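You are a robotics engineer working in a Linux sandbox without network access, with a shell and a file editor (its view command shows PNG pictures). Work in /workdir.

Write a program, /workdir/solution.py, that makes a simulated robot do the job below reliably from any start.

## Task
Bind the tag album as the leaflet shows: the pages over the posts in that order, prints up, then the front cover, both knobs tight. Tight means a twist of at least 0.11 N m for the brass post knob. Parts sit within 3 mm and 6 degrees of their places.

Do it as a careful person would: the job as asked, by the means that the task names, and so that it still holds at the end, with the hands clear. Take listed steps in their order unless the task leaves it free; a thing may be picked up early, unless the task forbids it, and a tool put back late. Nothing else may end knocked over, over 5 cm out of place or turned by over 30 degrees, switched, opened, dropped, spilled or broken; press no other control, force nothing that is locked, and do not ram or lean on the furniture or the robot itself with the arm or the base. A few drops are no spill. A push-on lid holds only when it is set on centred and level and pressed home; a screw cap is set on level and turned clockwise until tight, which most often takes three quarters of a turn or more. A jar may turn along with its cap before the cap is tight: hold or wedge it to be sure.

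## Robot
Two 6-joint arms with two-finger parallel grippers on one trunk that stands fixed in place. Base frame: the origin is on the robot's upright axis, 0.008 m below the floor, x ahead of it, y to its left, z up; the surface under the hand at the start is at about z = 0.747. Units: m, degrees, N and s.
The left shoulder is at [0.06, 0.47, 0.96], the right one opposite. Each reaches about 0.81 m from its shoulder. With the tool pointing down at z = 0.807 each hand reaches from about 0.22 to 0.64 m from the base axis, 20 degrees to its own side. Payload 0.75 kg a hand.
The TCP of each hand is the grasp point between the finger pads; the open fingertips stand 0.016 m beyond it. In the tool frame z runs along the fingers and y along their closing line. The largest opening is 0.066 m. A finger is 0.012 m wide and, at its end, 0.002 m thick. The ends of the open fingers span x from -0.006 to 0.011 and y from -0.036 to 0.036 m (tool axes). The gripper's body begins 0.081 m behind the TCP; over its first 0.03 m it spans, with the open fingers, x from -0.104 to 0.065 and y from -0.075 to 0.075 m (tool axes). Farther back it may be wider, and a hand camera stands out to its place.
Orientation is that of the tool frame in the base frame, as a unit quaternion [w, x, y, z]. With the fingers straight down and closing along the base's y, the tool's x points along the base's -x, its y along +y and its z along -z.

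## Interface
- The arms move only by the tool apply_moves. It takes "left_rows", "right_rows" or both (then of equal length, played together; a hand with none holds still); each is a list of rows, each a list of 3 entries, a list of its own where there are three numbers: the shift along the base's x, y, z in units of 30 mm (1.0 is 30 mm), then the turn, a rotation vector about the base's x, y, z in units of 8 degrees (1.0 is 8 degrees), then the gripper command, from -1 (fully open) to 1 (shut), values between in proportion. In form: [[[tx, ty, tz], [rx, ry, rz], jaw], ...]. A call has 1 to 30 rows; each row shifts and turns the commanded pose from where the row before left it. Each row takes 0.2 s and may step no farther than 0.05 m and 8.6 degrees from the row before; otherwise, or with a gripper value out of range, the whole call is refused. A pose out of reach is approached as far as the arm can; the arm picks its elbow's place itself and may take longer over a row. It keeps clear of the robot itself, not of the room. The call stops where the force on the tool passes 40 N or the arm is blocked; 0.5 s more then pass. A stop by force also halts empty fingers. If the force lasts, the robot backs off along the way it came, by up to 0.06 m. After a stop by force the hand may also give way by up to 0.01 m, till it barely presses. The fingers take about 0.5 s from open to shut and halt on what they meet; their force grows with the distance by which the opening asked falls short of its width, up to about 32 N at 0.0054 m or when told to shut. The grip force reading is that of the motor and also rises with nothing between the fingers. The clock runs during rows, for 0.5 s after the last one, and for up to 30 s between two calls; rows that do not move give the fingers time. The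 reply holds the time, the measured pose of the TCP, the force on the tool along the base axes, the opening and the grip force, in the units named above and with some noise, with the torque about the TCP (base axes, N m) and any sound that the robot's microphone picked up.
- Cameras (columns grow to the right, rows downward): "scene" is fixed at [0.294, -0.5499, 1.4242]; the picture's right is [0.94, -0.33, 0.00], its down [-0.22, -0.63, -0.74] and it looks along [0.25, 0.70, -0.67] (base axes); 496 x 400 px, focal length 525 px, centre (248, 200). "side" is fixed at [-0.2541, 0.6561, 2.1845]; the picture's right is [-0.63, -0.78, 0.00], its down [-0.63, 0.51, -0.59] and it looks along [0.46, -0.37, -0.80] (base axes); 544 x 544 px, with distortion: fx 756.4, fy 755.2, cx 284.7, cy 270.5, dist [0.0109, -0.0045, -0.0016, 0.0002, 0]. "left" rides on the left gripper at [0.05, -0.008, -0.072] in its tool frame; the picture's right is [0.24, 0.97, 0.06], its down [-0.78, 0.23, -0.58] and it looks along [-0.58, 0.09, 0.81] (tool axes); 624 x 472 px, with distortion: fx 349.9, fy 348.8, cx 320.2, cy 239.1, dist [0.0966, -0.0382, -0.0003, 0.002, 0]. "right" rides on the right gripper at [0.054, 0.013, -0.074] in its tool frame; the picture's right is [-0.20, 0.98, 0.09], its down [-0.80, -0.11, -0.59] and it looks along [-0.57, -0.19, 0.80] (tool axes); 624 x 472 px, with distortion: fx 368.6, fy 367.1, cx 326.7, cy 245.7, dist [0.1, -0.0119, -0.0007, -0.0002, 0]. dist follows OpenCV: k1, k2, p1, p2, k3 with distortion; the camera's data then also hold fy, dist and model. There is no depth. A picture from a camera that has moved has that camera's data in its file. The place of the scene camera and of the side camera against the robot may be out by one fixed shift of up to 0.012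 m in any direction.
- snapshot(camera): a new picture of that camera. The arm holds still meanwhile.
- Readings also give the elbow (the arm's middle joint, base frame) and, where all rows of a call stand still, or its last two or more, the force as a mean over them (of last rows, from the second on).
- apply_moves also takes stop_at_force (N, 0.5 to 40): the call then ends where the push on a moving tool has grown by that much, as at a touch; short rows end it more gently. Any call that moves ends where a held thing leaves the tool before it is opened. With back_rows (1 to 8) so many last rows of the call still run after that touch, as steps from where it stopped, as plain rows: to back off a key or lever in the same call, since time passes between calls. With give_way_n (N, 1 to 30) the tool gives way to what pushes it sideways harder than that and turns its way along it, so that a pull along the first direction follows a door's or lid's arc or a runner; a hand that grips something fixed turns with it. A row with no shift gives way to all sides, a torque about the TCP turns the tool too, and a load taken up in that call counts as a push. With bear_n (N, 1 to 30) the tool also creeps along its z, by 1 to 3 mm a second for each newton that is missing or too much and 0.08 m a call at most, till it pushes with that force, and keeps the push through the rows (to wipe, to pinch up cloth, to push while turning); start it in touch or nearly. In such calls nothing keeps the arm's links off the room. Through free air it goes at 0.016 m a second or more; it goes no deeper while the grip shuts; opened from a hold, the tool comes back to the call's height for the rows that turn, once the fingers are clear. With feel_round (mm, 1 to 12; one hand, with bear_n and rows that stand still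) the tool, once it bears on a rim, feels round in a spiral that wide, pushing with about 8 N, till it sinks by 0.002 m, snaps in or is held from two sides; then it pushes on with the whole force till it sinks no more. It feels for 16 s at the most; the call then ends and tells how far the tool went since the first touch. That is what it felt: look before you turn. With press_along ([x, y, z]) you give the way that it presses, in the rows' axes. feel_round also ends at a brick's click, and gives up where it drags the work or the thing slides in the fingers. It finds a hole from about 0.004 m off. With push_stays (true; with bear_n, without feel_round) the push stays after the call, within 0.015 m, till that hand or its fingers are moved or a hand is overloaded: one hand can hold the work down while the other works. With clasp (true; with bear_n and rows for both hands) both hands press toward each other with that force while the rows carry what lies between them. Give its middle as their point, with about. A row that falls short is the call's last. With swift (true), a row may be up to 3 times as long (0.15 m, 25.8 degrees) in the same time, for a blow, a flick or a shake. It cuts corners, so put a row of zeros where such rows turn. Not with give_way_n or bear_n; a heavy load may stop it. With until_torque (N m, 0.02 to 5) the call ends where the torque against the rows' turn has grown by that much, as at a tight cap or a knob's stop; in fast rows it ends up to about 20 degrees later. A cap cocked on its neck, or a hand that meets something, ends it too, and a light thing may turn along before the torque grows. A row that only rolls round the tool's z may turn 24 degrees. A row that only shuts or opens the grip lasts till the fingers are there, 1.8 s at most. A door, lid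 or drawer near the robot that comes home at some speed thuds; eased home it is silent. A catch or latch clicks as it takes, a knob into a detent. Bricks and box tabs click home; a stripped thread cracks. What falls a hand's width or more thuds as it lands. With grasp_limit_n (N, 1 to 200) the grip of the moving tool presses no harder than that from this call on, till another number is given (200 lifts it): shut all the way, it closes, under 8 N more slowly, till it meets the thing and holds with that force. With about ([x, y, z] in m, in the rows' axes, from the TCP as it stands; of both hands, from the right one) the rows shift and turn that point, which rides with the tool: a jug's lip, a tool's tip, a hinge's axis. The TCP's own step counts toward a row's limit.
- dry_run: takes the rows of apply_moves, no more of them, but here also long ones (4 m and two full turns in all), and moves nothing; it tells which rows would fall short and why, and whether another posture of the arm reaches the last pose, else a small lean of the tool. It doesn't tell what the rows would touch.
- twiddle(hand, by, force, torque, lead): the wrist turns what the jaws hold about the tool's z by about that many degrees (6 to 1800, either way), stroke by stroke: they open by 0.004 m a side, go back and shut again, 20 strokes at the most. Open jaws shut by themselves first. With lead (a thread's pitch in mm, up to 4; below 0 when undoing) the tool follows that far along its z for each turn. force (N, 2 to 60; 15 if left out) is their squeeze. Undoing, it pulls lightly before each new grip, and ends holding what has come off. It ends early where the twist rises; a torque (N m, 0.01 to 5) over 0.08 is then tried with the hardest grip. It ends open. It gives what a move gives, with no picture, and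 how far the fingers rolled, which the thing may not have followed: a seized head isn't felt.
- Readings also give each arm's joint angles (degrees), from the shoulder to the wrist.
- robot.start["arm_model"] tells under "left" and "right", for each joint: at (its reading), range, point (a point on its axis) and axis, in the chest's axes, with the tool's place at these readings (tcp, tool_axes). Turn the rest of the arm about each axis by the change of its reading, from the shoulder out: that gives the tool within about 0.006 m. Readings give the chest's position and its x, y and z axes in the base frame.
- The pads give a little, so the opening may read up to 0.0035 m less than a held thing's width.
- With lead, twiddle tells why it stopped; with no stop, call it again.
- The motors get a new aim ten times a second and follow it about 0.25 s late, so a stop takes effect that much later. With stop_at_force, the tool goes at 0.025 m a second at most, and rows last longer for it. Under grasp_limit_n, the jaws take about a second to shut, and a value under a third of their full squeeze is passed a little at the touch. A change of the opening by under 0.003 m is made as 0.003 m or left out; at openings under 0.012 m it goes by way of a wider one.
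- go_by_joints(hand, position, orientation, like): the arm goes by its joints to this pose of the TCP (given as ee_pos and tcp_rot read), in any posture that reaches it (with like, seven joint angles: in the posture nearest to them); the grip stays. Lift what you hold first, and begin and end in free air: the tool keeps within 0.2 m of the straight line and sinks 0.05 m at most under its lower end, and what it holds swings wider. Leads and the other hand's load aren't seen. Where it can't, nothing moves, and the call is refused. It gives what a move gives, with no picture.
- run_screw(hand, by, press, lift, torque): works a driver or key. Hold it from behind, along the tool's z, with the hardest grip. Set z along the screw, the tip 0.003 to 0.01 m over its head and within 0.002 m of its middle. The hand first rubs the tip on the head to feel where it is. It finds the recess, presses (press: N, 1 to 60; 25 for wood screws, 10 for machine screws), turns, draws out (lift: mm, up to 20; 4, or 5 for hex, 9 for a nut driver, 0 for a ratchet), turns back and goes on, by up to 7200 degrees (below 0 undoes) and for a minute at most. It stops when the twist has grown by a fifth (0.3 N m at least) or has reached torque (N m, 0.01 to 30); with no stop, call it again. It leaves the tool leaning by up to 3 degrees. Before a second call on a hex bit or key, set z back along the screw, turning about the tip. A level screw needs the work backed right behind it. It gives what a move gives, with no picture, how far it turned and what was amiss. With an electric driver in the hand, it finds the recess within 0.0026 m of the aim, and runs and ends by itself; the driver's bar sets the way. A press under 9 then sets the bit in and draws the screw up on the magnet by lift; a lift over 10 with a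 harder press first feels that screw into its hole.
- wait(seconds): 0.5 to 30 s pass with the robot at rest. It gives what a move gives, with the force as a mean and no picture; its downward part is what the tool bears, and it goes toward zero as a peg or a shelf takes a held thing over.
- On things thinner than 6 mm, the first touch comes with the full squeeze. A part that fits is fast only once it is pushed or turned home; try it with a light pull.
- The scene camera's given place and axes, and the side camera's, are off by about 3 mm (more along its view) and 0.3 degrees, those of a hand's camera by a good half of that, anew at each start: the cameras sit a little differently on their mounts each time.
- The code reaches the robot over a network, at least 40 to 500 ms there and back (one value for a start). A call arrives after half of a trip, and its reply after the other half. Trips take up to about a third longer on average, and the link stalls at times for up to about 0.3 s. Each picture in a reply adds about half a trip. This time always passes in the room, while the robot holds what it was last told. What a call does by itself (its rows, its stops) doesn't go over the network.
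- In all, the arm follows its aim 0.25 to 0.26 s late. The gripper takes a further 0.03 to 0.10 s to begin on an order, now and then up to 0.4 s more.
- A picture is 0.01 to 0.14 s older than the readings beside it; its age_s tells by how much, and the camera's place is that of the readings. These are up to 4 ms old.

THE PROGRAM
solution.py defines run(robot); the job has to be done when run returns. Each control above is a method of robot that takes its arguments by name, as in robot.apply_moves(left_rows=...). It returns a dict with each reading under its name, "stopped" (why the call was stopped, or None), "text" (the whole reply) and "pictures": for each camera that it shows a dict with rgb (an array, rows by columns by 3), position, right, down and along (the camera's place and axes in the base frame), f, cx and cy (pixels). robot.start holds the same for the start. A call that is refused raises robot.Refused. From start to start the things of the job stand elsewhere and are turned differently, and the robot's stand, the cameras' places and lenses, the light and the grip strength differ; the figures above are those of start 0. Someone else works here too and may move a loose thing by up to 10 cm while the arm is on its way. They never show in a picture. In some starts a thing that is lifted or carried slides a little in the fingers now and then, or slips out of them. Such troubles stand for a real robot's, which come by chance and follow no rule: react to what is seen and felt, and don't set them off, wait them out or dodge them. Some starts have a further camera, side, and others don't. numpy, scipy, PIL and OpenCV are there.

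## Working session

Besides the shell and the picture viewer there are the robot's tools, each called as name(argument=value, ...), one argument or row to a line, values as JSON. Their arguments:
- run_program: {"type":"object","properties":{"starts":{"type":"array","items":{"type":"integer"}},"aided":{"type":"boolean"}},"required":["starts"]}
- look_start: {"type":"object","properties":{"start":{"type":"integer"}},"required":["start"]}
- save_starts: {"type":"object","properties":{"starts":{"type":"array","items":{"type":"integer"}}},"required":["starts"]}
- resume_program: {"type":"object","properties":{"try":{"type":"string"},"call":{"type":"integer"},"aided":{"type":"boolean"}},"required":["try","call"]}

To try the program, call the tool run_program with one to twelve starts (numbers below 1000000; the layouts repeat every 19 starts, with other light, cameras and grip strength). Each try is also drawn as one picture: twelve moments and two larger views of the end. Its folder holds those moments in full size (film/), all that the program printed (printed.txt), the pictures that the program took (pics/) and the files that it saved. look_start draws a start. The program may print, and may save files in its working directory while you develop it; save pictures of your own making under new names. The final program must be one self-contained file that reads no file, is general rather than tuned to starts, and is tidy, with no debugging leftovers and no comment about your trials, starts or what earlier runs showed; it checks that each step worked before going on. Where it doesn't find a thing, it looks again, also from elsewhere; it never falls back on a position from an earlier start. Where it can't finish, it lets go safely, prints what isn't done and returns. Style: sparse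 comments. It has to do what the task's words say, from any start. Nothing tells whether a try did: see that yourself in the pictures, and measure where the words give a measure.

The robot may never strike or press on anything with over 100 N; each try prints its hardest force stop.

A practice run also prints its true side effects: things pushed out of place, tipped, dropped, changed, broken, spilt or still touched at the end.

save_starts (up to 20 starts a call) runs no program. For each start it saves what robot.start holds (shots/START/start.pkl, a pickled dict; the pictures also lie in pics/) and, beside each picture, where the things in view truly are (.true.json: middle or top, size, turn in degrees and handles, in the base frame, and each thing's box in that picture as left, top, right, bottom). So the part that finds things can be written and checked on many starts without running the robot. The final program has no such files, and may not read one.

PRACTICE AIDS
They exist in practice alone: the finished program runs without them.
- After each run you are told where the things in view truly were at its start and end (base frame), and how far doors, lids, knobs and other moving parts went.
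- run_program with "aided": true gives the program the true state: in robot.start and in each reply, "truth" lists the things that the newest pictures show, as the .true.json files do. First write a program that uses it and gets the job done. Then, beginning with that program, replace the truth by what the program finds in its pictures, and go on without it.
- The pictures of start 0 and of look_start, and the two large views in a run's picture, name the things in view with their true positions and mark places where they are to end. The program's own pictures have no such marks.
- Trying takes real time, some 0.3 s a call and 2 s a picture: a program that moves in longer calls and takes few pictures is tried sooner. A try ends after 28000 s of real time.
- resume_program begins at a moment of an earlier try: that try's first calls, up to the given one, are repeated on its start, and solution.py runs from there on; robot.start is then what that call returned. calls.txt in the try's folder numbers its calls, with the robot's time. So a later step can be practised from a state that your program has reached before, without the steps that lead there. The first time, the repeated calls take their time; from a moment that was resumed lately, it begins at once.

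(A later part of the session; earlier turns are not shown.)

```bash
cd /workdir && ls && wc -l src/*.py && cat src/a_base.py && cat src/b_vision.py
```

```text
__pycache__
dev
pics
runs
shots
solution.py
src
src_ctx2
start0
v
   93 src/a_base.py
  396 src/b_vision.py
  291 src/c_arm.py
  106 src/d_scene.py
   30 src/e1.py
   38 src/e2.py
   24 src/e3.py
  369 src/f_job.py
   89 src/kin0.py
 1436 total
"""Binds the tag album: pages in the leaflet's order, the front cover, then both knobs."""
import itertools
from types import SimpleNamespace

import cv2
import numpy as np
from scipy.ndimage import gaussian_filter1d
from scipy.optimize import least_squares, linear_sum_assignment
from scipy.spatial.transform import Rotation

MM = 1e-3
DEG = np.pi / 180
X, Y, Z = np.eye(3)
DOWN = np.diag([-1.0, 1.0, -1.0])


class Trouble(Exception):
    """A step did not work out."""


# ---------------------------------------------------------------- geometry

def rot(v):
    return cv2.Rodrigues(np.asarray(v, float))[0]


def rotvec(R):
    return Rotation.from_matrix(R).as_rotvec()


def pose(R=np.eye(3), p=(0, 0, 0)):
    T = np.eye(4)
    T[:3, :3], T[:3, 3] = R, p
    return T


def shift(x=0.0, y=0.0, z=0.0):
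    return pose(p=(x, y, z))


def raised(T, dz):
    return shift(z=dz) @ T


def inv(T):
    return pose(T[:3, :3].T, -T[:3, :3].T @ T[:3, 3])


def apply(T, P):
    return np.asarray(P) @ T[:3, :3].T + T[:3, 3]


def twist(d):
    return pose(rot(d[3:]), d[:3])


def untwist(T):
    return np.r_[T[:3, 3], rotvec(T[:3, :3])]


def step_to(A, B):
    """The shift and the turn, in base axes, that lead from one pose to another."""
    return np.r_[B[:3, 3] - A[:3, 3], rotvec(B[:3, :3] @ A[:3, :3].T)]


def norm(v):
    return np.linalg.norm(v, axis=-1)


def unit(v):
    return v / (norm(v)[..., None] + 1e-12)


def wrap(a):
    return (a + np.pi) % (2 * np.pi) - np.pi


def yaw_of(T):
    return np.arctan2(T[1, 0] - T[0, 1], T[0, 0] + T[1, 1])


def tilt_of(T):
    return np.arccos(np.clip(T[2, 2], -1, 1))


def flat(p, yaw):
    return pose(rot(Z * yaw), p)


def ring(n):
    a = np.arange(n) * 2 * np.pi / n
    return np.c_[np.cos(a), np.sin(a), np.zeros(n)]


# ---------------------------------------------------------------- the parts' proportions
# Lengths are nominal; the common scale of the parts is measured at each start.
# A part's frame lies in the middle of its top face, with the holes toward -x.

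HUES = {'blue': -113, 'purple': -64, 'pink': -13, 'red': 23, 'orange': 57, 'yellow': 83, 'green': 170}
HOLES = np.array([[-18.5, 31, 0], [-18.5, -31, 0]]) * MM
HOLE_R, POST_R, POST_H = 3.3 * MM, 2.5 * MM, 44.3 * MM
TAB, INK = 7.5 * MM, 0.4 * MM
RIM, PRINT, BORE = range(3)


def outline(x0, x1, y0, y1, step):
    """Points round a rectangle, and their outward normals."""
    corners = np.array([[x0, y0, 0], [x1, y0, 0], [x1, y1, 0], [x0, y1, 0]])
    P, N = [], []
    for a, b in zip(corners, np.roll(corners, -1, 0)):
        n = int(norm(b - a) / step)
        P.append(a + (b - a) * ((np.arange(n) + 1) / (n + 1))[:, None])
        N.append(np.tile(np.cross(unit(b - a), Z), (n, 1)))
    return corners, np.vstack(P), np.vstack(N)


class Shape:
    """Edges of a flat part; every normal points away from the part's own colour."""

    def __init__(self, width, length, thick, label=None, clover=None):
        self.half = np.array([width, length]) * MM / 2
        self.thick = thick * MM
        self.layered = label is not None and clover is None
        w, l = self.half
        self.body = np.array(list(itertools.product((-w, w), (-l, l + TAB * self.layered), (0, -self.thick))))
        _, P, N = outline(-w, w, -l, l, 2.5 * MM)
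        edges = [(P, N, RIM)]
        face = np.array(list(itertools.product(np.linspace(-w + 4 * MM, w - 3 * MM, 8),
                                               np.linspace(-l + 4 * MM, l - 4 * MM, 14), [0])))
        plain = norm(face[:, None] - HOLES).min(1) > 6 * MM
        self.label = None
        if label is not None:
            box = np.array(label) * MM
            self.label, P, N = outline(*box, 2 * MM)
            edges.append((P, -N, PRINT))
            self.white = (P - N * 3.5 * MM)[::2]
            plain &= ~np.all((face[:, :2] > box[::2] - 2 * MM) & (face[:, :2] < box[1::2] + 2 * MM), 1)
            edges += [(h + ring(12) * HOLE_R, -ring(12), BORE) for h in HOLES]
        if clover is not None:
            middle = np.r_[clover, 0] * MM
            plain &= norm(face - middle) > 11 * MM
            for d in ring(4):
                arc = ring(12)[ring(12) @ d > 0.3]
                edges.append((middle + d * 5.3 * MM + arc * 3.95 * MM, -arc, PRINT))
        self.face = face[plain]
        self.P = np.vstack([e[0] for e in edges])
        self.N = np.vstack([e[1] for e in edges])
        self.kind = np.concatenate([np.full(len(e[0]), e[2]) for e in edges])


PAGE = Shape(54, 96, 4, label=(-8, 20.3, -25.1, 25.1))
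FRONT = Shape(56, 98, 5, label=(-10, 24.3, 0.9, 23.1), clover=(7.1, -20))
BACK = Shape(56, 98, 5)


def turned(*profile):
    return np.vstack([ring(24) * r + Z * z for r, z in profile])


def post_bodies(base, top=POST_H):
    return [h + turned((POST_R, base), (POST_R, top - 1.2 * MM), (1.4 * MM, top)) for h in HOLES]


KNOB = SimpleNamespace(half=np.full(2, 8.5 * MM), thick=14 * MM, body=turned((8.5, -14), (8.5, -2), (6.8, 0)) * MM)


# ---------------------------------------------------------------- pictures

def slack(across, up, tilt, turn):
    """How far a fit may stray from its guess, in mm and degrees."""
    return np.array([across * MM, across * MM, up * MM, tilt * DEG, tilt * DEG, turn * DEG])


FREE = slack(20, 20, 15, 15)


class View:
    def __init__(self, pic):
        self.rgb = np.ascontiguousarray(pic['rgb'])
        self.img = cv2.GaussianBlur(self.rgb.astype(np.float32), (0, 0), 0.6)
        self.size = np.array(self.rgb.shape[1::-1])
        self.f = np.array([pic['f'], pic.get('fy', pic['f'])])
        self.c = np.array([pic['cx'], pic['cy']]) - 0.5
        self.dist = np.array(pic.get('dist', np.zeros(5)), float)
        self.K = np.array([[self.f[0], 0, self.c[0]], [0, self.f[1], self.c[1]], [0, 0, 1]])
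        axes = Rotation.from_matrix(np.c_[pic['right'], pic['down'], pic['along']]).as_matrix()
        self.T = pose(axes, pic['position'])
        self.hidden = np.zeros(self.rgb.shape[:2], np.uint8)
        r, g, b = cv2.split(self.img + 3)
        self.brass = np.maximum(1 - b / np.minimum((r + g) / 2, 1.35 * np.minimum(r, g)), 0.1)

    def pix(self, P):
        """Pixels of points that are given in the camera's frame."""
        n = np.clip(P[..., :2] / np.maximum(P[..., 2:], 1e-4), -20, 20)
        x, y = n[..., 0], n[..., 1]
        r = np.minimum(x * x + y * y, 1.6)
        k1, k2, p1, p2, k3 = self.dist
        bend = np.stack([2 * p1 * x * y + p2 * (r + 2 * x * x), p1 * (r + 2 * y * y) + 2 * p2 * x * y], -1)
        return (n * (1 + r * (k1 + r * (k2 + r * k3)))[..., None] + bend) * self.f + self.c

    def rays(self, uv):
        n = cv2.undistortPoints(np.asarray(uv, float).reshape(-1, 1, 2), self.K, self.dist)[:, 0]
        return np.c_[n, np.ones(len(n))]

    def sample(self, uv, img=None):
        img = self.img if img is None else img
        grid = uv.reshape(uv.shape[0], -1, 2).astype(np.float32)
        got = cv2.remap(img, grid, None, cv2.INTER_LINEAR, borderMode=cv2.BORDER_REPLICATE)
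        return got.reshape(uv.shape[:-1] + img.shape[2:])

    def shows(self, uv, hidden=None):
        inside = np.all((uv > 3) & (uv < self.size - 4), -1)
        ij = np.clip(np.rint(uv), 0, self.size - 1).astype(int)
        return inside & ((self.hidden if hidden is None else hidden)[ij[..., 1], ij[..., 0]] == 0)

    def blot(self, mask, P, margin):
        hull = cv2.convexHull(np.rint(self.pix(P)).astype(np.int32))
        cv2.fillConvexPoly(mask, hull, 1)
        cv2.polylines(mask, [hull], True, 1, 2 * int(margin) + 1)


def tint(rgb):
    """Two colour ratios that shade leaves alone, and the log brightness."""
    L = np.log(np.asarray(rgb, np.float32) + 8)
    return np.stack([L[..., 0] - L[..., 1], (L[..., 0] + L[..., 1]) / 2 - L[..., 2], L.mean(-1)], -1)


def hue(tone):
    return np.arctan2(tone[..., 1], tone[..., 0])


def likeness(rgb, colour):
    a, b = tint(rgb), tint(colour)
    spread = 0.08 + 0.15 * norm(b[..., :2])
    d = (norm(a[..., :2] - b[..., :2]) / spread) ** 2 + ((a[..., 2] - b[..., 2]) / 0.3) ** 2
    return 1 / (1 + d * d / 4)


def peak(values, at):
    """Sub-sample places of the row maxima next to the given indices."""
    rows = np.arange(len(values))
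    at = np.clip(at, 1, values.shape[1] - 2)
    for _ in range(2):
        step = np.argmax([values[rows, at], values[rows, at - 1], values[rows, at + 1]], 0)
        at = np.clip(at + np.array([0, -1, 1])[step], 1, values.shape[1] - 2)
    a, b, c = values[rows, at - 1], values[rows, at], values[rows, at + 1]
    return at + np.clip((a - c) / np.minimum(2 * (a - 2 * b + c), -1e-9), -0.5, 0.5)


def seek_edges(view, uv, normal, reach, colour):
    """How far along each normal the colour ends, and how clearly."""
    step = max(0.5, reach / 12)
    t = np.arange(-int(reach / step) - 5, int(reach / step) + 6) * step
    line = uv[:, None] + t[:, None] * normal[:, None]
    side = normal[:, None, ::-1] * [1.3, -1.3]
    profile = (view.sample(line - side) + view.sample(line) + view.sample(line + side)) / 3
    slope = norm(gaussian_filter1d(profile, 1.2, axis=1, order=1)) / (np.mean(colour) + 20)
    like = likeness(profile, colour)
    inner, outer = np.roll(like, 4, 1), np.roll(like, -4, 1)
    score = slope / (slope + 0.06) * (0.03 + inner) * (1.25 - outer) * view.shows(line)
    score[:, :5] = score[:, -5:] = 0
    at = np.argmax(score / (1 + (t / reach) ** 2), 1)
    return t[0] + peak(slope, at) * step, score[np.arange(len(at)), at]


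def edge_rows(view, T, P, N, along):
    """Pixels, picture normals and pose derivatives of edge points."""
    C = apply(T, P)
    uv = view.pix(C)
    D = np.stack([(view.pix(C + T[:3, k] * 1e-5) - uv) / 1e-5 for k in range(3)], -1)
    normal = unit(np.einsum('nij,nj->ni', D, along))[:, ::-1] * [1, -1]
    G = np.einsum('ni,nij->nj', normal, D)
    sign = np.sign(np.sum(G * N, 1))[:, None]
    return uv, normal * sign, np.c_[G, np.cross(P, G)] * sign


class Fit:
    """A flat part's pose in a camera's frame, fitted to its edges."""

    def __init__(self, view, shape, T, reaches=(14, 8, 5, 3, 2.5), posts=0.0, loose=FREE):
        self.shape, self.T, self.good, self.share, self.count = shape, T, False, 0.0, 0
        self.white = self.tint = None
        prior = np.diag(1 / loose ** 2)
        for reach in reaches:
            eye = inv(self.T)[:3, 3]
            hidden = view.hidden
            if posts:
                hidden = hidden.copy()
                for P in post_bodies(0, posts):
                    view.blot(hidden, apply(self.T, P), 3)
            face = view.pix(apply(self.T, shape.face))
            face = face[view.shows(face, hidden)]
            if eye[2] < 8 * MM or len(face) < 6:
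                return
            self.colour = np.median(view.sample(face), 0)
            P, N = shape.P.copy(), shape.N
            walled = (shape.kind != PRINT) & (np.sum((eye - P) * N, 1) > 0)
            trust = np.where(walled & (shape.layered | (shape.kind == BORE)), 0.3, 1.0)
            if not shape.layered:
                P[walled & (shape.kind == RIM), 2] = -shape.thick
            uv, normal, J = edge_rows(view, self.T, P, N, np.cross(Z, N))
            seen = view.shows(uv, hidden)
            if reach > 6:
                seen &= shape.kind != BORE
            if seen.sum() < 25:
                return
            J, kind = J[seen], shape.kind[seen]
            gap, clear = seek_edges(view, uv[seen], normal[seen], reach, self.colour)
            weight = trust[seen] * np.minimum(clear / 0.25, 1)
            back, d = untwist(inv(self.T) @ T), np.zeros(6)
            for width in (1, 0.6, 0.35, 0.25):
                w = weight / (1 + ((gap - J @ d) / (reach * width)) ** 2) ** 2 * (2.5 / reach) ** 2
                self.info = J.T @ (J * w[:, None])
                d = np.linalg.solve(self.info + prior, J.T @ (w * gap) + prior @ back)
            self.T = self.T @ twist(d)
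        hit = (np.abs(gap - J @ d) < 1.2) & (clear > 0.08)
        self.count, self.share, self.shown = int(hit.sum()), hit.mean(), seen.mean()
        shares = [hit[kind == k].mean() for k in (RIM, PRINT) if np.sum(kind == k) > 12]
        self.good = self.count >= 40 and self.share > 0.6 and min(shares, default=0) > 0.45
        if shape.label is not None:
            white = view.pix(apply(self.T, shape.white))
            white = white[view.shows(white, hidden)]
            if len(white) > 5:
                self.white = np.median(view.sample(white), 0)
                self.tint = tint(self.colour * 200 / (self.white + 1)) - tint([200, 200, 200])


def quads(channel, least):
    """Four-cornered bright patches of a one-channel picture, at many thresholds."""
    found = []
    low, high = np.percentile(channel, [3, 99.9])
    for level in np.linspace(low, high, 26)[1:-1]:
        contours, tree = cv2.findContours((channel > level).astype(np.uint8), cv2.RETR_CCOMP, cv2.CHAIN_APPROX_SIMPLE)
        for contour, links in zip(contours, tree[0] if contours else ()):
            if links[3] >= 0 or len(contour) < 4:
                continue
            area = cv2.contourArea(contour)
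            if not least < area < channel.size / 4:
                continue
            hull = cv2.convexHull(contour)
            if len(hull) < 4 or area < 0.75 * cv2.contourArea(hull):
                continue
            quad = cv2.approxPolyN(hull.astype(np.float32), 4).reshape(-1, 2)
            if len(quad) == 4 and cv2.contourArea(hull) > 0.88 * cv2.contourArea(quad):
                if cv2.contourArea(quad, True) > 0:
                    quad = quad[::-1]
                if all(norm(quad[:, None] - other).min(1).max() > 2 + 0.04 * area ** 0.5 for other in found):
                    found.append(quad.astype(float))
    return found


def quad_poses(view, quad, corners):
    rays = view.rays(quad)[:, :2]
    for k in range(4):
        n, turns, places, errors = cv2.solvePnPGeneric(corners, np.roll(rays, k, 0), np.eye(3), None,
                                                       flags=cv2.SOLVEPNP_IPPE)
        for turn, place, error in zip(turns, places, np.ravel(errors)):
            if error * view.f[0] < 1.5 + 0.01 * norm(quad[0] - quad[2]):
                yield pose(rot(turn.ravel()), place.ravel())


def find_prints(view, most_tilt=35 * DEG):
    """Every page or front cover whose label is in full view."""
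    fits = []
    for quad in quads(np.sqrt(view.img.min(2)), 150):
        if not view.shows(quad.mean(0)):
            continue
        for shape in (PAGE, FRONT):
            for T in quad_poses(view, quad, shape.label):
                if tilt_of(view.T @ T) > most_tilt or T[2, 3] > 0.6:
                    continue
                face = view.pix(apply(T, shape.face))
                face = face[view.shows(face)]
                if len(face) < 15:
                    continue
                colours = view.sample(face)
                colour = np.median(colours, 0)
                white = np.median(view.sample(view.pix(apply(T, shape.white))), 0)
                if likeness(colours, colour).mean() > 0.55 and np.min(colour / (white + 1)) < 0.88:
                    fits.append(Fit(view, shape, T, (7, 5, 3, 2.5)))
    kept = []
    for fit in sorted((f for f in fits if f.good and f.white is not None), key=lambda f: -f.share):
        if all(norm(unit(fit.T[:3, 3]) - unit(k.T[:3, 3])) * k.T[2, 3] > 20 * MM for k in kept):
            kept.append(fit)
    return kept


def silhouette(view, T, body):
    """Evenly spaced points on a convex body's outline, with their outward and tangent directions."""
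    uv = view.pix(apply(T, body))
    hull = cv2.convexHull(uv.astype(np.float32), returnPoints=False).ravel()
    loop = np.r_[hull, hull[0]]
    run = np.r_[0, np.cumsum(norm(np.diff(uv[loop], axis=0)))]
    at = np.linspace(0, run[-1], 48, endpoint=False)
    P = np.stack([np.interp(at, run, column) for column in body[loop].T], 1)
    return P, P - body.mean(0), np.roll(P, -1, 0) - np.roll(P, 1, 0)


class BrassFit:
    """The pose of brass bodies in the base frame, fitted to their outlines in one or more views."""

    def __init__(self, views, bodies, T, loose, reaches=(12, 8, 5, 3, 3)):
        self.T, self.good, self.share = T, False, 0.0
        prior = np.diag(1 / np.r_[loose, 0.5] ** 2)
        for reach in reaches:
            rows = [self.edges(view, body, reach) for view in views for body in bodies]
            J, gap, drop, seen = (np.concatenate(column) for column in zip(*rows))
            back, d = np.r_[untwist(inv(self.T) @ T), 0], np.zeros(7)
            for width in (1, 0.6, 0.35, 0.3):
                w = seen * np.clip(drop / 0.25, 0, 1) ** 2 / (1 + ((gap - J @ d) / (reach * width)) ** 2) ** 2 / reach
                d = np.linalg.solve(J.T @ (J * w[:, None]) + prior, J.T @ (w * gap) + prior @ back)
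            self.T = self.T @ twist(d[:6])
        hit = seen & (np.abs(gap - J @ d) < 1.3) & (drop > 0.07)
        hits, shown = (x.reshape(len(views), len(bodies), -1).sum((0, 2)) for x in (hit, seen))
        self.hits, self.share, self.swell = hits, hits.sum() / max(shown.sum(), 1), d[6]
        self.good = hits.min() >= 12 and self.share > 0.4 and abs(self.swell) < 2.5

    def edges(self, view, body, reach):
        T = inv(view.T) @ self.T
        uv, normal, J = edge_rows(view, T, *silhouette(view, T, body))
        t = np.arange(-reach - 2, reach + 2.1, 0.5)
        line = uv[:, None] + t[:, None] * normal[:, None]
        brass = view.sample(line, view.brass)
        drop = -7 * gaussian_filter1d(brass, 1.5, axis=1, order=1) * view.shows(line)
        drop *= np.clip(np.roll(brass, 4, 1) * 5 - 1.6, 0.2, 1)
        at = np.argmax(drop / (1 + (t / reach) ** 2), 1)
        seen = view.shows(uv) & (apply(T, body)[:, 2].min() > 0.01)
        return np.c_[J, np.ones(len(J))], t[0] + peak(drop, at) * 0.5, drop[np.arange(len(at)), at], seen


def brass_spots(view):
    """Rays, in the base frame, to the middles of small brass-coloured patches, with the patches' sizes."""
    spots = []
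    for level in (0.8, 0.72, 0.64, 0.56, 0.48, 0.4):
        _, _, stats, middles = cv2.connectedComponentsWithStats(((view.brass > level) & (view.hidden == 0)).astype(np.uint8))
        for area, uv in zip(stats[1:, cv2.CC_STAT_AREA], middles[1:]):
            if 20 < area < 5000:
                spots = [s for s in spots if norm(s[0] - uv) > 4] + [(uv, area)]
    spots.sort(key=lambda s: -s[1])
    return [(view.T[:3, :3] @ view.rays(uv)[0], area / view.f[0] ** 2) for uv, area in spots[:40]]


def brass_share(view, P):
    """How much of the patch that these points span is brass-coloured."""
    mask = np.zeros_like(view.hidden)
    view.blot(mask, apply(inv(view.T), P), 0)
    return np.sum((view.brass > 0.5) & (mask > view.hidden)) / max(mask.sum(), 1)


def drawings(view, middle):
    """Places and colours of the drawings on a sheet that leans back about this point."""
    grain, up = 1.5 * MM, np.array([0.59, 0, 0.81])
    rows, columns = np.mgrid[-170:170, -260:260] * grain
    uv = view.pix(apply(inv(view.T), middle - columns[..., None] * Y - rows[..., None] * up))
    sheet = view.sample(uv) + 1
    paper = cv2.morphologyEx(cv2.blur(sheet, (5, 5)), cv2.MORPH_CLOSE, np.ones((45, 45)))
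    sheet = sheet / cv2.blur(paper, (15, 15))
    ink = ((cv2.blur(sheet, (3, 3)).min(2) < 0.78) & view.shows(uv)).astype(np.uint8)
    ink = cv2.morphologyEx(ink, cv2.MORPH_CLOSE, np.ones((3, 3)))
    ink = cv2.morphologyEx(ink, cv2.MORPH_OPEN, np.ones((3, 3)))
    _, labels, stats, middles = cv2.connectedComponentsWithStats(ink)
    places, tones = [], []
    for k, (_, top, width, height, area) in enumerate(stats):
        if 250 < area < 2500 and max(width, height) < 75:
            upper = slice(top, top + height * 2 // 5)
            tints = tint(200 * sheet[upper][labels[upper] == k])[:, :2]
            places.append(middles[k] * grain)
            tones.append(np.median(tints[norm(tints) >= np.median(norm(tints))], 0))
    return np.array(places), np.array(tones)


def page_order(view, middle, hues):
    """Indices of these hues in the order of the leaflet's steps 2 to 8, if the picture shows them all."""
    places, tones = drawings(view, middle)
    cells = np.array([divmod(step, 4) for step in range(1, 8)])
    best, order = 24 * DEG, None
    for first, last in itertools.permutations(places, 2):
        across = (last - first) / 3
        if not (0.065 < across[0] < 0.14 and abs(across[1]) < 0.03):
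            continue
        expected = first + (cells - [1, 0]) @ [across[::-1] * [-0.9, 0.9], across]
        gaps = norm(expected[:, None] - places)
        shown = tones[gaps.argmin(1)]
        if gaps.min(1).max() < 0.3 * across[0] and norm(shown).min() > 0.2:
            misses = np.abs(wrap(hue(shown)[:, None] - hues))
            steps, pages = linear_sum_assignment(misses ** 2)
            if misses[steps, pages].max() < best:
                best, order = misses[steps, pages].max(), pages
    return order
```

```bash
cd /workdir && cat src/c_arm.py && cat src/d_scene.py
```

```text
# ---------------------------------------------------------------- the arms

JOINTS = [0, 1, 3, 4, 5, 6]
SHOULDER, WRIST = 1, [3, 4, 5]
FRICTION = np.array([0.18, 1.27, 0.4, 0.15, 0.22, 0.16]) * DEG
SCATTER = np.array([0.1, 0.2, 0.2, 0.1, 0.15, 0.1]) * DEG
REACH, OPEN, TIP = 0.588, 66 * MM, 16 * MM
TIPS = Z * TIP
STILL = [[0, 0, 0], [0, 0, 0]]
# Sections through a finger: z, half width, inner face and outer face.
FINGER = np.array([(16.3, 4.8, 0, 2), (-29, 17.5, 3, 17), (-36, 23, 4, 22), (-50, 28, 5, 32)]) * MM
# Corners of the hand with a page in it, and the front and top of the robot's own base plate with a margin.
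HAND = np.array([*itertools.product((-58, 58), (-36, 36), (16,)), *itertools.product((-104, 65), (-75, 75), (-81, -111))]) * MM
PLATE_X, PLATE_Z = 0.178, 0.865


class Halted(Trouble):
    """A move was cut short."""


def hand_pose(p, yaw=0.0, lean=0.0):
    """Fingers down, turned by yaw and leaning so that they point away from the camera."""
    return pose(rot(Z * yaw) @ rot(-Y * lean) @ DOWN, p)


def heading(T):
    return np.arctan2(-T[0, 1], T[1, 1])


class Arm:
    """One arm. Joint values are readings; poses are true ones, after the calibration."""

    def __init__(self, robot, side):
        start, model = robot.start, robot.start['arm_model'][side]
        self.robot, self.side, self.other = robot, side, None
        chest = np.round(start['chest position'], 3)
        self.q0 = np.array(model['at'])[JOINTS] * DEG
        self.range = np.array(model['range'])[JOINTS] * DEG
        self.points = np.array(model['point'])[JOINTS] + chest
        self.axes = unit(np.array(model['axis'])[JOINTS])
        self.T0 = pose(Rotation.from_matrix(np.transpose(model['tool_axes'])).as_matrix(), model['tcp'] + chest)
        self.shoulder, self.wrist = self.points[1], apply(inv(self.T0), self.points[4])
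        self.sign = np.sign(self.shoulder[1])
        self.offset, self.mount_error = np.zeros(6), np.zeros(6)
        self.read(start)
        self.lens = View(robot.snapshot(camera=side)['pictures'][side])
        self.mount = inv(self.at()) @ self.lens.T
        self.mask_margin = 14
        self.command, self.opening, self.queue = self.q.copy(), OPEN, []
        self.load = self.held = None
        # Lag filter: errors of the commanded pose (6), sag gains (3) and a local joint bias (6).
        self.lag = np.r_[np.zeros(6), np.array([-3.2, -1.0, 0.5]) * DEG, np.zeros(6)]
        self.lag_cov = np.diag(np.r_[np.zeros(6), np.array([0.7, 1.2, 1.0]) * DEG, SCATTER] ** 2)
        self.lose_command()

    def chain(self, q):
        """The model's tool pose, Jacobian and joint points at these angles."""
        T, A, P = np.eye(4), np.zeros((6, 3)), np.zeros((6, 3))
        for j, (axis, point) in enumerate(zip(self.axes, self.points)):
            A[j], P[j] = T[:3, :3] @ axis, apply(T, point)
            R = rot(axis * (q[j] - self.q0[j]))
            T = T @ pose(R, point - R @ point)
        T = T @ self.T0
        return T, np.vstack([np.cross(A, T[:3, 3] - P).T, A.T]), P

    def at(self, q=None):
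        return self.chain((self.q if q is None else q) + self.offset)[0]

    def tips(self):
        return apply(self.at(), TIPS)

    def eye(self):
        return self.mount @ twist(self.mount_error)

    def stretch(self, T):
        return norm(apply(T, self.wrist) - self.shoulder)

    def within_reach(self, T):
        out = apply(T, self.wrist) - self.shoulder
        beyond = norm(out[:2]) - np.sqrt(max(REACH ** 2 - out[2] ** 2, 0))
        return shift(*(-unit(out[:2]) * max(beyond, 0))) @ T

    def solve(self, T, q=None):
        """Joint readings for a true pose."""
        fresh = q is None
        if fresh:
            out, out0 = apply(T, self.wrist) - self.shoulder, self.points[4] - self.shoulder
            swing = wrap(np.arctan2(out[1], out[0]) - np.arctan2(out0[1], out0[0]))
            q = np.r_[self.q0[0] + swing * self.axes[0, 2], np.array([35, 70, 0, 75, 0]) * DEG]
            F, J, _ = self.chain(q)
            q[5] = wrap(heading(T) - heading(F)) * np.sign(J[5, 5])
        for _ in range(40):
            F, J, _ = self.chain(q + self.offset)
            miss = step_to(F, T)
            if np.abs(miss).max() < 1e-5:
                return np.r_[q[:5], wrap(q[5])] if fresh else q
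            step = np.linalg.solve(J.T @ J + 1e-7 * np.eye(6), J.T @ miss)
            q = q + step * min(1, 0.3 / np.abs(step).max())
            q[2] = max(q[2], 15 * DEG)
        raise Trouble(f'a pose is out of the {self.side} arm\'s reach')

    def can(self, T):
        x, _, z = apply(T, HAND).T
        if self.stretch(T) > REACH + 1e-4 or np.any((x < PLATE_X) & (z < PLATE_Z)):
            return False
        try:
            q = self.solve(T)
        except Trouble:
            return False
        spare = np.array([5, 1, 5, 10, 6, 18]) * DEG
        return bool(np.all((q > self.range[:, 0] + spare) & (q < self.range[:, 1] - spare)) and q[4] > 15 * DEG)

    def read(self, reply):
        """Takes the joints from all the rounded readings together."""
        q = np.array(reply[f'{self.side}_joint angles'])[JOINTS] * DEG
        F, J, P = self.chain(q)
        R = Rotation.from_quat(np.roll(reply[f'{self.side}_tcp_rot'], -1)).as_matrix()
        elbow = np.zeros((3, 6))
        elbow[:, :2] = np.cross(J[3:, :2].T, P[2] - P[:2]).T
        rounding = np.repeat([1.5e-4, 8e-4, 3e-4, 7e-4, 7e-4], 3)
        miss = np.r_[reply[f'{self.side}_ee_pos'] - F[:3, 3], rotvec(R @ F[:3, :3].T),
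                     reply[f'{self.side}_elbow'] - P[2], np.zeros(6)]
        rows = np.vstack([J, elbow, np.eye(6)]) / rounding[:, None]
        self.q = q + np.linalg.lstsq(rows, miss / rounding, rcond=None)[0]
        self.width = reply[f'{self.side}_grip_width']
        self.torque = -R[:, 2] @ reply[f'{self.side}_ft_torque']

    def lag_rows(self, q):
        """How the filter's states add to command minus reading."""
        F, J, P = self.chain(q)
        A = J[3:].T
        arm, tool = np.sum(np.cross(P[4] - P, Z) * A, 1), A @ np.cross(F[:3, 2], Z) * 0.1
        sag = np.zeros((6, 3))
        sag[[1, 2, 4], [0, 1, 2]] = -arm[1], -arm[2] - 0.6 * tool[2], -tool[4]
        axes = np.eye(6)
        axes[3:, 3:] = F[:3, :3]
        return np.hstack([-np.linalg.solve(J, axes), sag, np.eye(6)])

    def lose_command(self):
        self.command = self.q + self.lag_rows(self.q) @ self.lag
        self.lag_cov[:6] = self.lag_cov[:, :6] = 0
        self.lag_cov[:6, :6] = np.diag(np.r_[np.array([4, 4, 10]) * MM, np.full(3, DEG)] ** 2)
        self.queue = []

    def learn(self, before, way):
        """Updates the lag filter after a move through free air."""
        fade = np.r_[np.ones(9), np.full(6, np.exp(-norm(self.q - before) / (25 * DEG) - 0.03))]
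        self.lag *= fade
        P = self.lag_cov * np.outer(fade, fade) + np.diag((1 - fade ** 2) * np.r_[np.zeros(9), 1.3 * SCATTER] ** 2)
        H = self.lag_rows(self.q)
        miss = self.command - self.q - FRICTION * way - H @ self.lag
        noise = np.where(way == 0, 3 * FRICTION + 0.5 * DEG, SCATTER) ** 2
        gain = P @ H.T @ np.linalg.inv(H @ P @ H.T + np.diag(noise))
        self.lag += gain @ miss
        self.lag_cov = P - gain @ H @ P
        self.command = self.command - H[:, :6] @ self.lag[:6]
        self.lag[:6] = 0

    def plan(self, path, speed=1.0, rest=1):
        """Queues rows along these joint values, each joint led by its friction."""
        last = self.q
        self.before, self.way = self.q, np.zeros(6)
        for q in path:
            self.way = np.where(np.abs(q - last) > 0.02 * DEG, np.sign(q - last), self.way)
            goal, last = q + self.lag_rows(q) @ self.lag + FRICTION * self.way, q
            for n in itertools.count(1):
                poses = [self.chain(c)[0] for c in np.linspace(self.command, goal, n + 1)]
                steps = np.array([step_to(a, b).reshape(2, 3) for a, b in zip(poses, poses[1:])])
                if np.all(norm(steps) < [0.045 * speed, 8.4 * DEG]):
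                    break
            self.queue += [[(p / 0.03).tolist(), (r / (8 * DEG)).tolist()] for p, r in steps]
            self.command = goal
        self.queue += [STILL] * rest

    def play(self, touching=False, **options):
        """Plays the queued rows, together with any that the other arm has waiting."""
        arms = [arm for arm in (self, self.other) if arm.queue]
        while any(arm.queue for arm in arms):
            n = min(30, max(len(arm.queue) for arm in arms))
            rows = {}
            for arm in arms:
                jaw = float(np.clip(1 - 2 * arm.opening / OPEN, -1, 1))
                rows[f'{arm.side}_rows'] = [row + [jaw] for row in (arm.queue + [STILL] * n)[:n]]
                arm.queue = arm.queue[n:]
            reply = self.robot.apply_moves(**rows, **options)
            self.read(reply)
            self.other.read(reply)
            if reply['stopped']:
                for arm in arms:
                    arm.lose_command()
                raise Halted(f'the {self.side} arm was stopped: {reply["stopped"]}')
        for arm in arms:
            if arm is not self or not touching:
                arm.learn(arm.before, arm.way)

    def follow(self, path, speed=1.0, touching=False, rest=2, **options):
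        self.plan(path, speed, rest)
        self.play(touching, **options)

    def route(self, *goals):
        """Joint values along straight lines through these poses, turning the way the wrist allows."""
        path = [self.q]
        for goal in goals:
            here, J, _ = self.chain(path[-1] + self.offset)
            rough = (self.solve(goal) - path[-1])[[0, 5]] @ np.sign(J[5, [0, 5]])
            turn = rough + wrap(heading(goal) - heading(here) - rough)
            tip = rotvec(rot(-Z * turn) @ goal[:3, :3] @ here[:3, :3].T)
            line = goal[:3, 3] - here[:3, 3]
            n = int(max(norm(line) / 0.038, np.hypot(turn, norm(tip)) / (8 * DEG))) + 1
            for a in np.arange(1, n) / n:
                T = pose(rot(Z * turn * a) @ rot(tip * a) @ here[:3, :3], here[:3, 3] + line * a)
                path.append(self.solve(self.within_reach(T), path[-1]))
            path.append(self.solve(goal, path[-1]))
        return path[1:]

    def go(self, *goals, speed=1.0, touching=False):
        if self.queue:
            self.play()
        self.follow(self.route(*goals), speed, touching)

    def grip(self, opening, force=None):
        self.opening = opening
        self.queue.append(STILL)
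        self.play(True, **({} if force is None else {'grasp_limit_n': force}))

    def swung(self, q, point, z):
        """These joints, with the shoulder alone turned till a point of the tool is at height z."""
        q = q.copy()
        for _ in range(3):
            F, J, P = self.chain(q + self.offset)
            p = apply(F, point)
            q[SHOULDER] += (z - p[2]) / np.cross(J[3:, SHOULDER], p - P[SHOULDER])[2]
        return q

    def above(self, T, point, height):
        return self.at(self.swung(self.solve(T), point, apply(T, point)[2] + height))

    def aim(self, T, point, within, turn=1 * DEG, tries=7):
        """Trims the wrist, so that a swing of the shoulder brings the point to where T has it."""
        goal = apply(T, point)
        for n in range(tries + 1):
            F, J, P = self.chain(self.swung(self.q, point, goal[2]) + self.offset)
            p = apply(F, point)
            miss = np.r_[(goal - p)[:2], wrap(heading(T) - heading(F))]
            if n == tries or norm(miss / [within, within, turn]) < 1 + 0.1 * n:
                return miss
            A = J[3:, WRIST].T
            trim = np.zeros(6)
            trim[WRIST] = np.linalg.solve(np.vstack([np.cross(A, p - P[WRIST]).T[:2], A[:, 2]]), miss)
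            share = np.abs(trim[WRIST]) / [within / 0.2, within / 0.2, turn]
            trim[WRIST] *= (share > 0.5) | (share == share.max())
            # Small steps stick, so each joint takes a run-up.
            run_up = self.q + trim - np.sign(trim) * np.maximum(np.abs(trim), 1.3 * DEG)
            self.follow([run_up, run_up, self.q + trim])

    def swing(self, point, z, touching=False, stir=0.0):
        """Swings the shoulder till the point is at height z, stirs it round there and tells how far it got."""
        goal = self.swung(self.q, point, z)
        path = list(np.linspace(self.q, goal, int(abs(goal - self.q)[SHOULDER] / (0.6 * DEG)) + 2)[1:])
        if stir:
            path += [goal + np.r_[0, 0, 0, d] * stir / 0.2 for d in ring(8)] + [goal]
        self.follow(path, touching=touching)
        return apply(self.at(), point)[2]

    def press(self, depth):
        """Aims this far below where the hand rests; zero takes the push off."""
        self.follow([self.swung(self.q, TIPS, self.tips()[2] - depth)], touching=True, rest=0)

    def roll(self, angle, step=23 * DEG, **options):
        n = int(abs(angle) / step) + 1
        turn = self.chain(self.command)[1][3:, 5] * angle / n
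        self.command = self.command + np.r_[np.zeros(5), angle]
        self.queue += [[[0, 0, 0], (turn / (8 * DEG)).tolist()]] * n
        self.play(True, **options)

    def blot_fingers(self, view, width):
        back = inv(self.eye())
        for side in (-1, 1):
            cuts = [[(x, side * (width / 2 + y), z) for x in (-half, half) for y in faces] for z, half, *faces in FINGER]
            for a, b in zip(cuts, cuts[1:]):
                view.blot(view.hidden, apply(back, a + b), self.mask_margin)

    def look(self):
        view = View(self.robot.snapshot(camera=self.side)['pictures'][self.side])
        F, J, _ = self.chain(self.q)
        self.q = self.q + np.linalg.solve(J, step_to(F, view.T @ inv(self.mount)))
        view.T, view.arm = self.at() @ self.eye(), self
        self.blot_fingers(view, self.width)
        return view


# ---------------------------------------------------------------- the parts' places and the calibration

LEVEL = [0, 1, 2, 5]


def adjoint(T):
    A = np.zeros((6, 6))
    A[:3, :3] = A[3:, 3:] = T[:3, :3]
    A[:3, 3:] = np.cross(T[:3, 3], T[:3, :3].T).T
    return A


def scaled(T, factor):
    return pose(T[:3, :3], T[:3, 3] * factor)


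def levelled(T):
    return flat(T[:3, 3], yaw_of(T))


def fit_weights(fit):
    """Square root of a fit's information, allowing for some play in the camera's place."""
    A = adjoint(inv(fit.T)) * np.repeat([0.2 * MM, 0.07 * DEG], 3)
    return np.linalg.cholesky(np.linalg.inv(1.5 * np.linalg.inv(fit.info + np.eye(6)) + A @ A.T)).T


class Part:
    def __init__(self, shape, T, name=None):
        self.shape, self.T, self.name, self.tints = shape, T, name, []
        self.lost, self.racked, self.eye = T is None, False, None

    @property
    def hue(self):
        return hue(np.mean(self.tints, 0))

    def resembles(self, fit):
        if fit.shape is not self.shape or self.shape is not PAGE or fit.tint is None:
            return fit.shape is self.shape
        return abs(wrap(hue(fit.tint) - self.hue)) < 15 * DEG


class Scene:
    def __init__(self, arms):
        self.arms, self.scale, self.parts, self.sightings = arms, 1.0, [], []

    def placed(self, view, fit):
        return view.T @ scaled(fit.T, self.scale)

    def seen(self, view, T):
        return scaled(inv(view.T) @ T, 1 / self.scale)

    def resting(self, view, fit, z=None):
        """The level pose, at height z if that is known, that suits a fit best."""
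        T = self.placed(view, fit)
        level = flat(np.r_[T[:2, 3], T[2, 3] if z is None else z], yaw_of(T))
        free, L, d = LEVEL if z is None else [0, 1, 5], fit_weights(fit), np.zeros(6)
        d[free] = np.linalg.lstsq(L[:, free], L @ untwist(inv(level) @ T), rcond=None)[0]
        return level @ twist(d)

    def note(self, arm, view, fits):
        """Adds the parts in a picture to the calibration."""
        for fit in fits:
            T = self.placed(view, fit)
            if fit.share < 0.75 or norm(fit.T[:3, 3]) > 0.45 or tilt_of(T) > 12 * DEG:
                continue
            same = [p for p in self.parts if p.resembles(fit) and norm(p.T[:2, 3] - T[:2, 3]) < 0.06
                    and abs(wrap(yaw_of(p.T) - yaw_of(T))) < 15 * DEG]
            if not same:
                same = [Part(fit.shape, levelled(T))]
                self.parts += same
            same[0].tints.append(fit.tint)
            self.sightings.append((arm, arm.q, same[0], fit.T, fit_weights(fit)))
        self.adjust()

    def adjust(self):
        """Fits joint offsets, camera mounts, the parts' scale and their places to all sightings."""
        spread = np.r_[np.array([1, 0.7, 0.7, 3, 2, 2]) * DEG, np.full(3, 2 * MM), np.full(3, 0.2 * DEG)]
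        spread = np.r_[spread, spread, 0.05, np.ones(4 * len(self.parts))]
        for width in (100, 30, 10, 5, 4):
            H = np.diag(1 / spread ** 2)
            now = [np.r_[arm.offset, arm.mount_error] for arm in self.arms]
            g = -H @ np.r_[now[0], now[1], self.scale - 1, np.zeros(4 * len(self.parts))]
            self.misfits = []
            for arm, q, part, T, L in self.sightings:
                F, J, P = arm.chain(q + arm.offset)
                camera = F @ arm.eye()
                a, k = 12 * self.arms.index(arm), 25 + 4 * self.parts.index(part)
                A = np.zeros((6, len(g)))
                A[:, a:a + 6] = adjoint(inv(part.T)) @ np.vstack([np.cross(P, J[3:].T).T, J[3:]])
                A[:, a + 6:a + 12] = adjoint(inv(part.T) @ camera)
                A[:3, 24] = T[:3, :3].T @ T[:3, 3]
                A[LEVEL, range(k, k + 4)] = -1
                miss, A = L @ untwist(inv(camera @ scaled(T, self.scale)) @ part.T), L @ A
                weight = 1 / (1 + miss @ miss / width ** 2)
                H += weight * A.T @ A
                g += weight * A.T @ miss
                self.misfits.append(norm(miss))
            d = np.linalg.solve(H, g)
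            for arm, step in zip(self.arms, d[:24].reshape(2, 12)):
                arm.offset, arm.mount_error = arm.offset + step[:6], arm.mount_error + step[6:]
            self.scale += d[24]
            for part, step in zip(self.parts, d[25:].reshape(-1, 4)):
                part.T = part.T @ flat(step[:3], step[3])
        self.doubt = np.sqrt(np.diag(np.linalg.inv(H)))[:24].reshape(2, 12)
```

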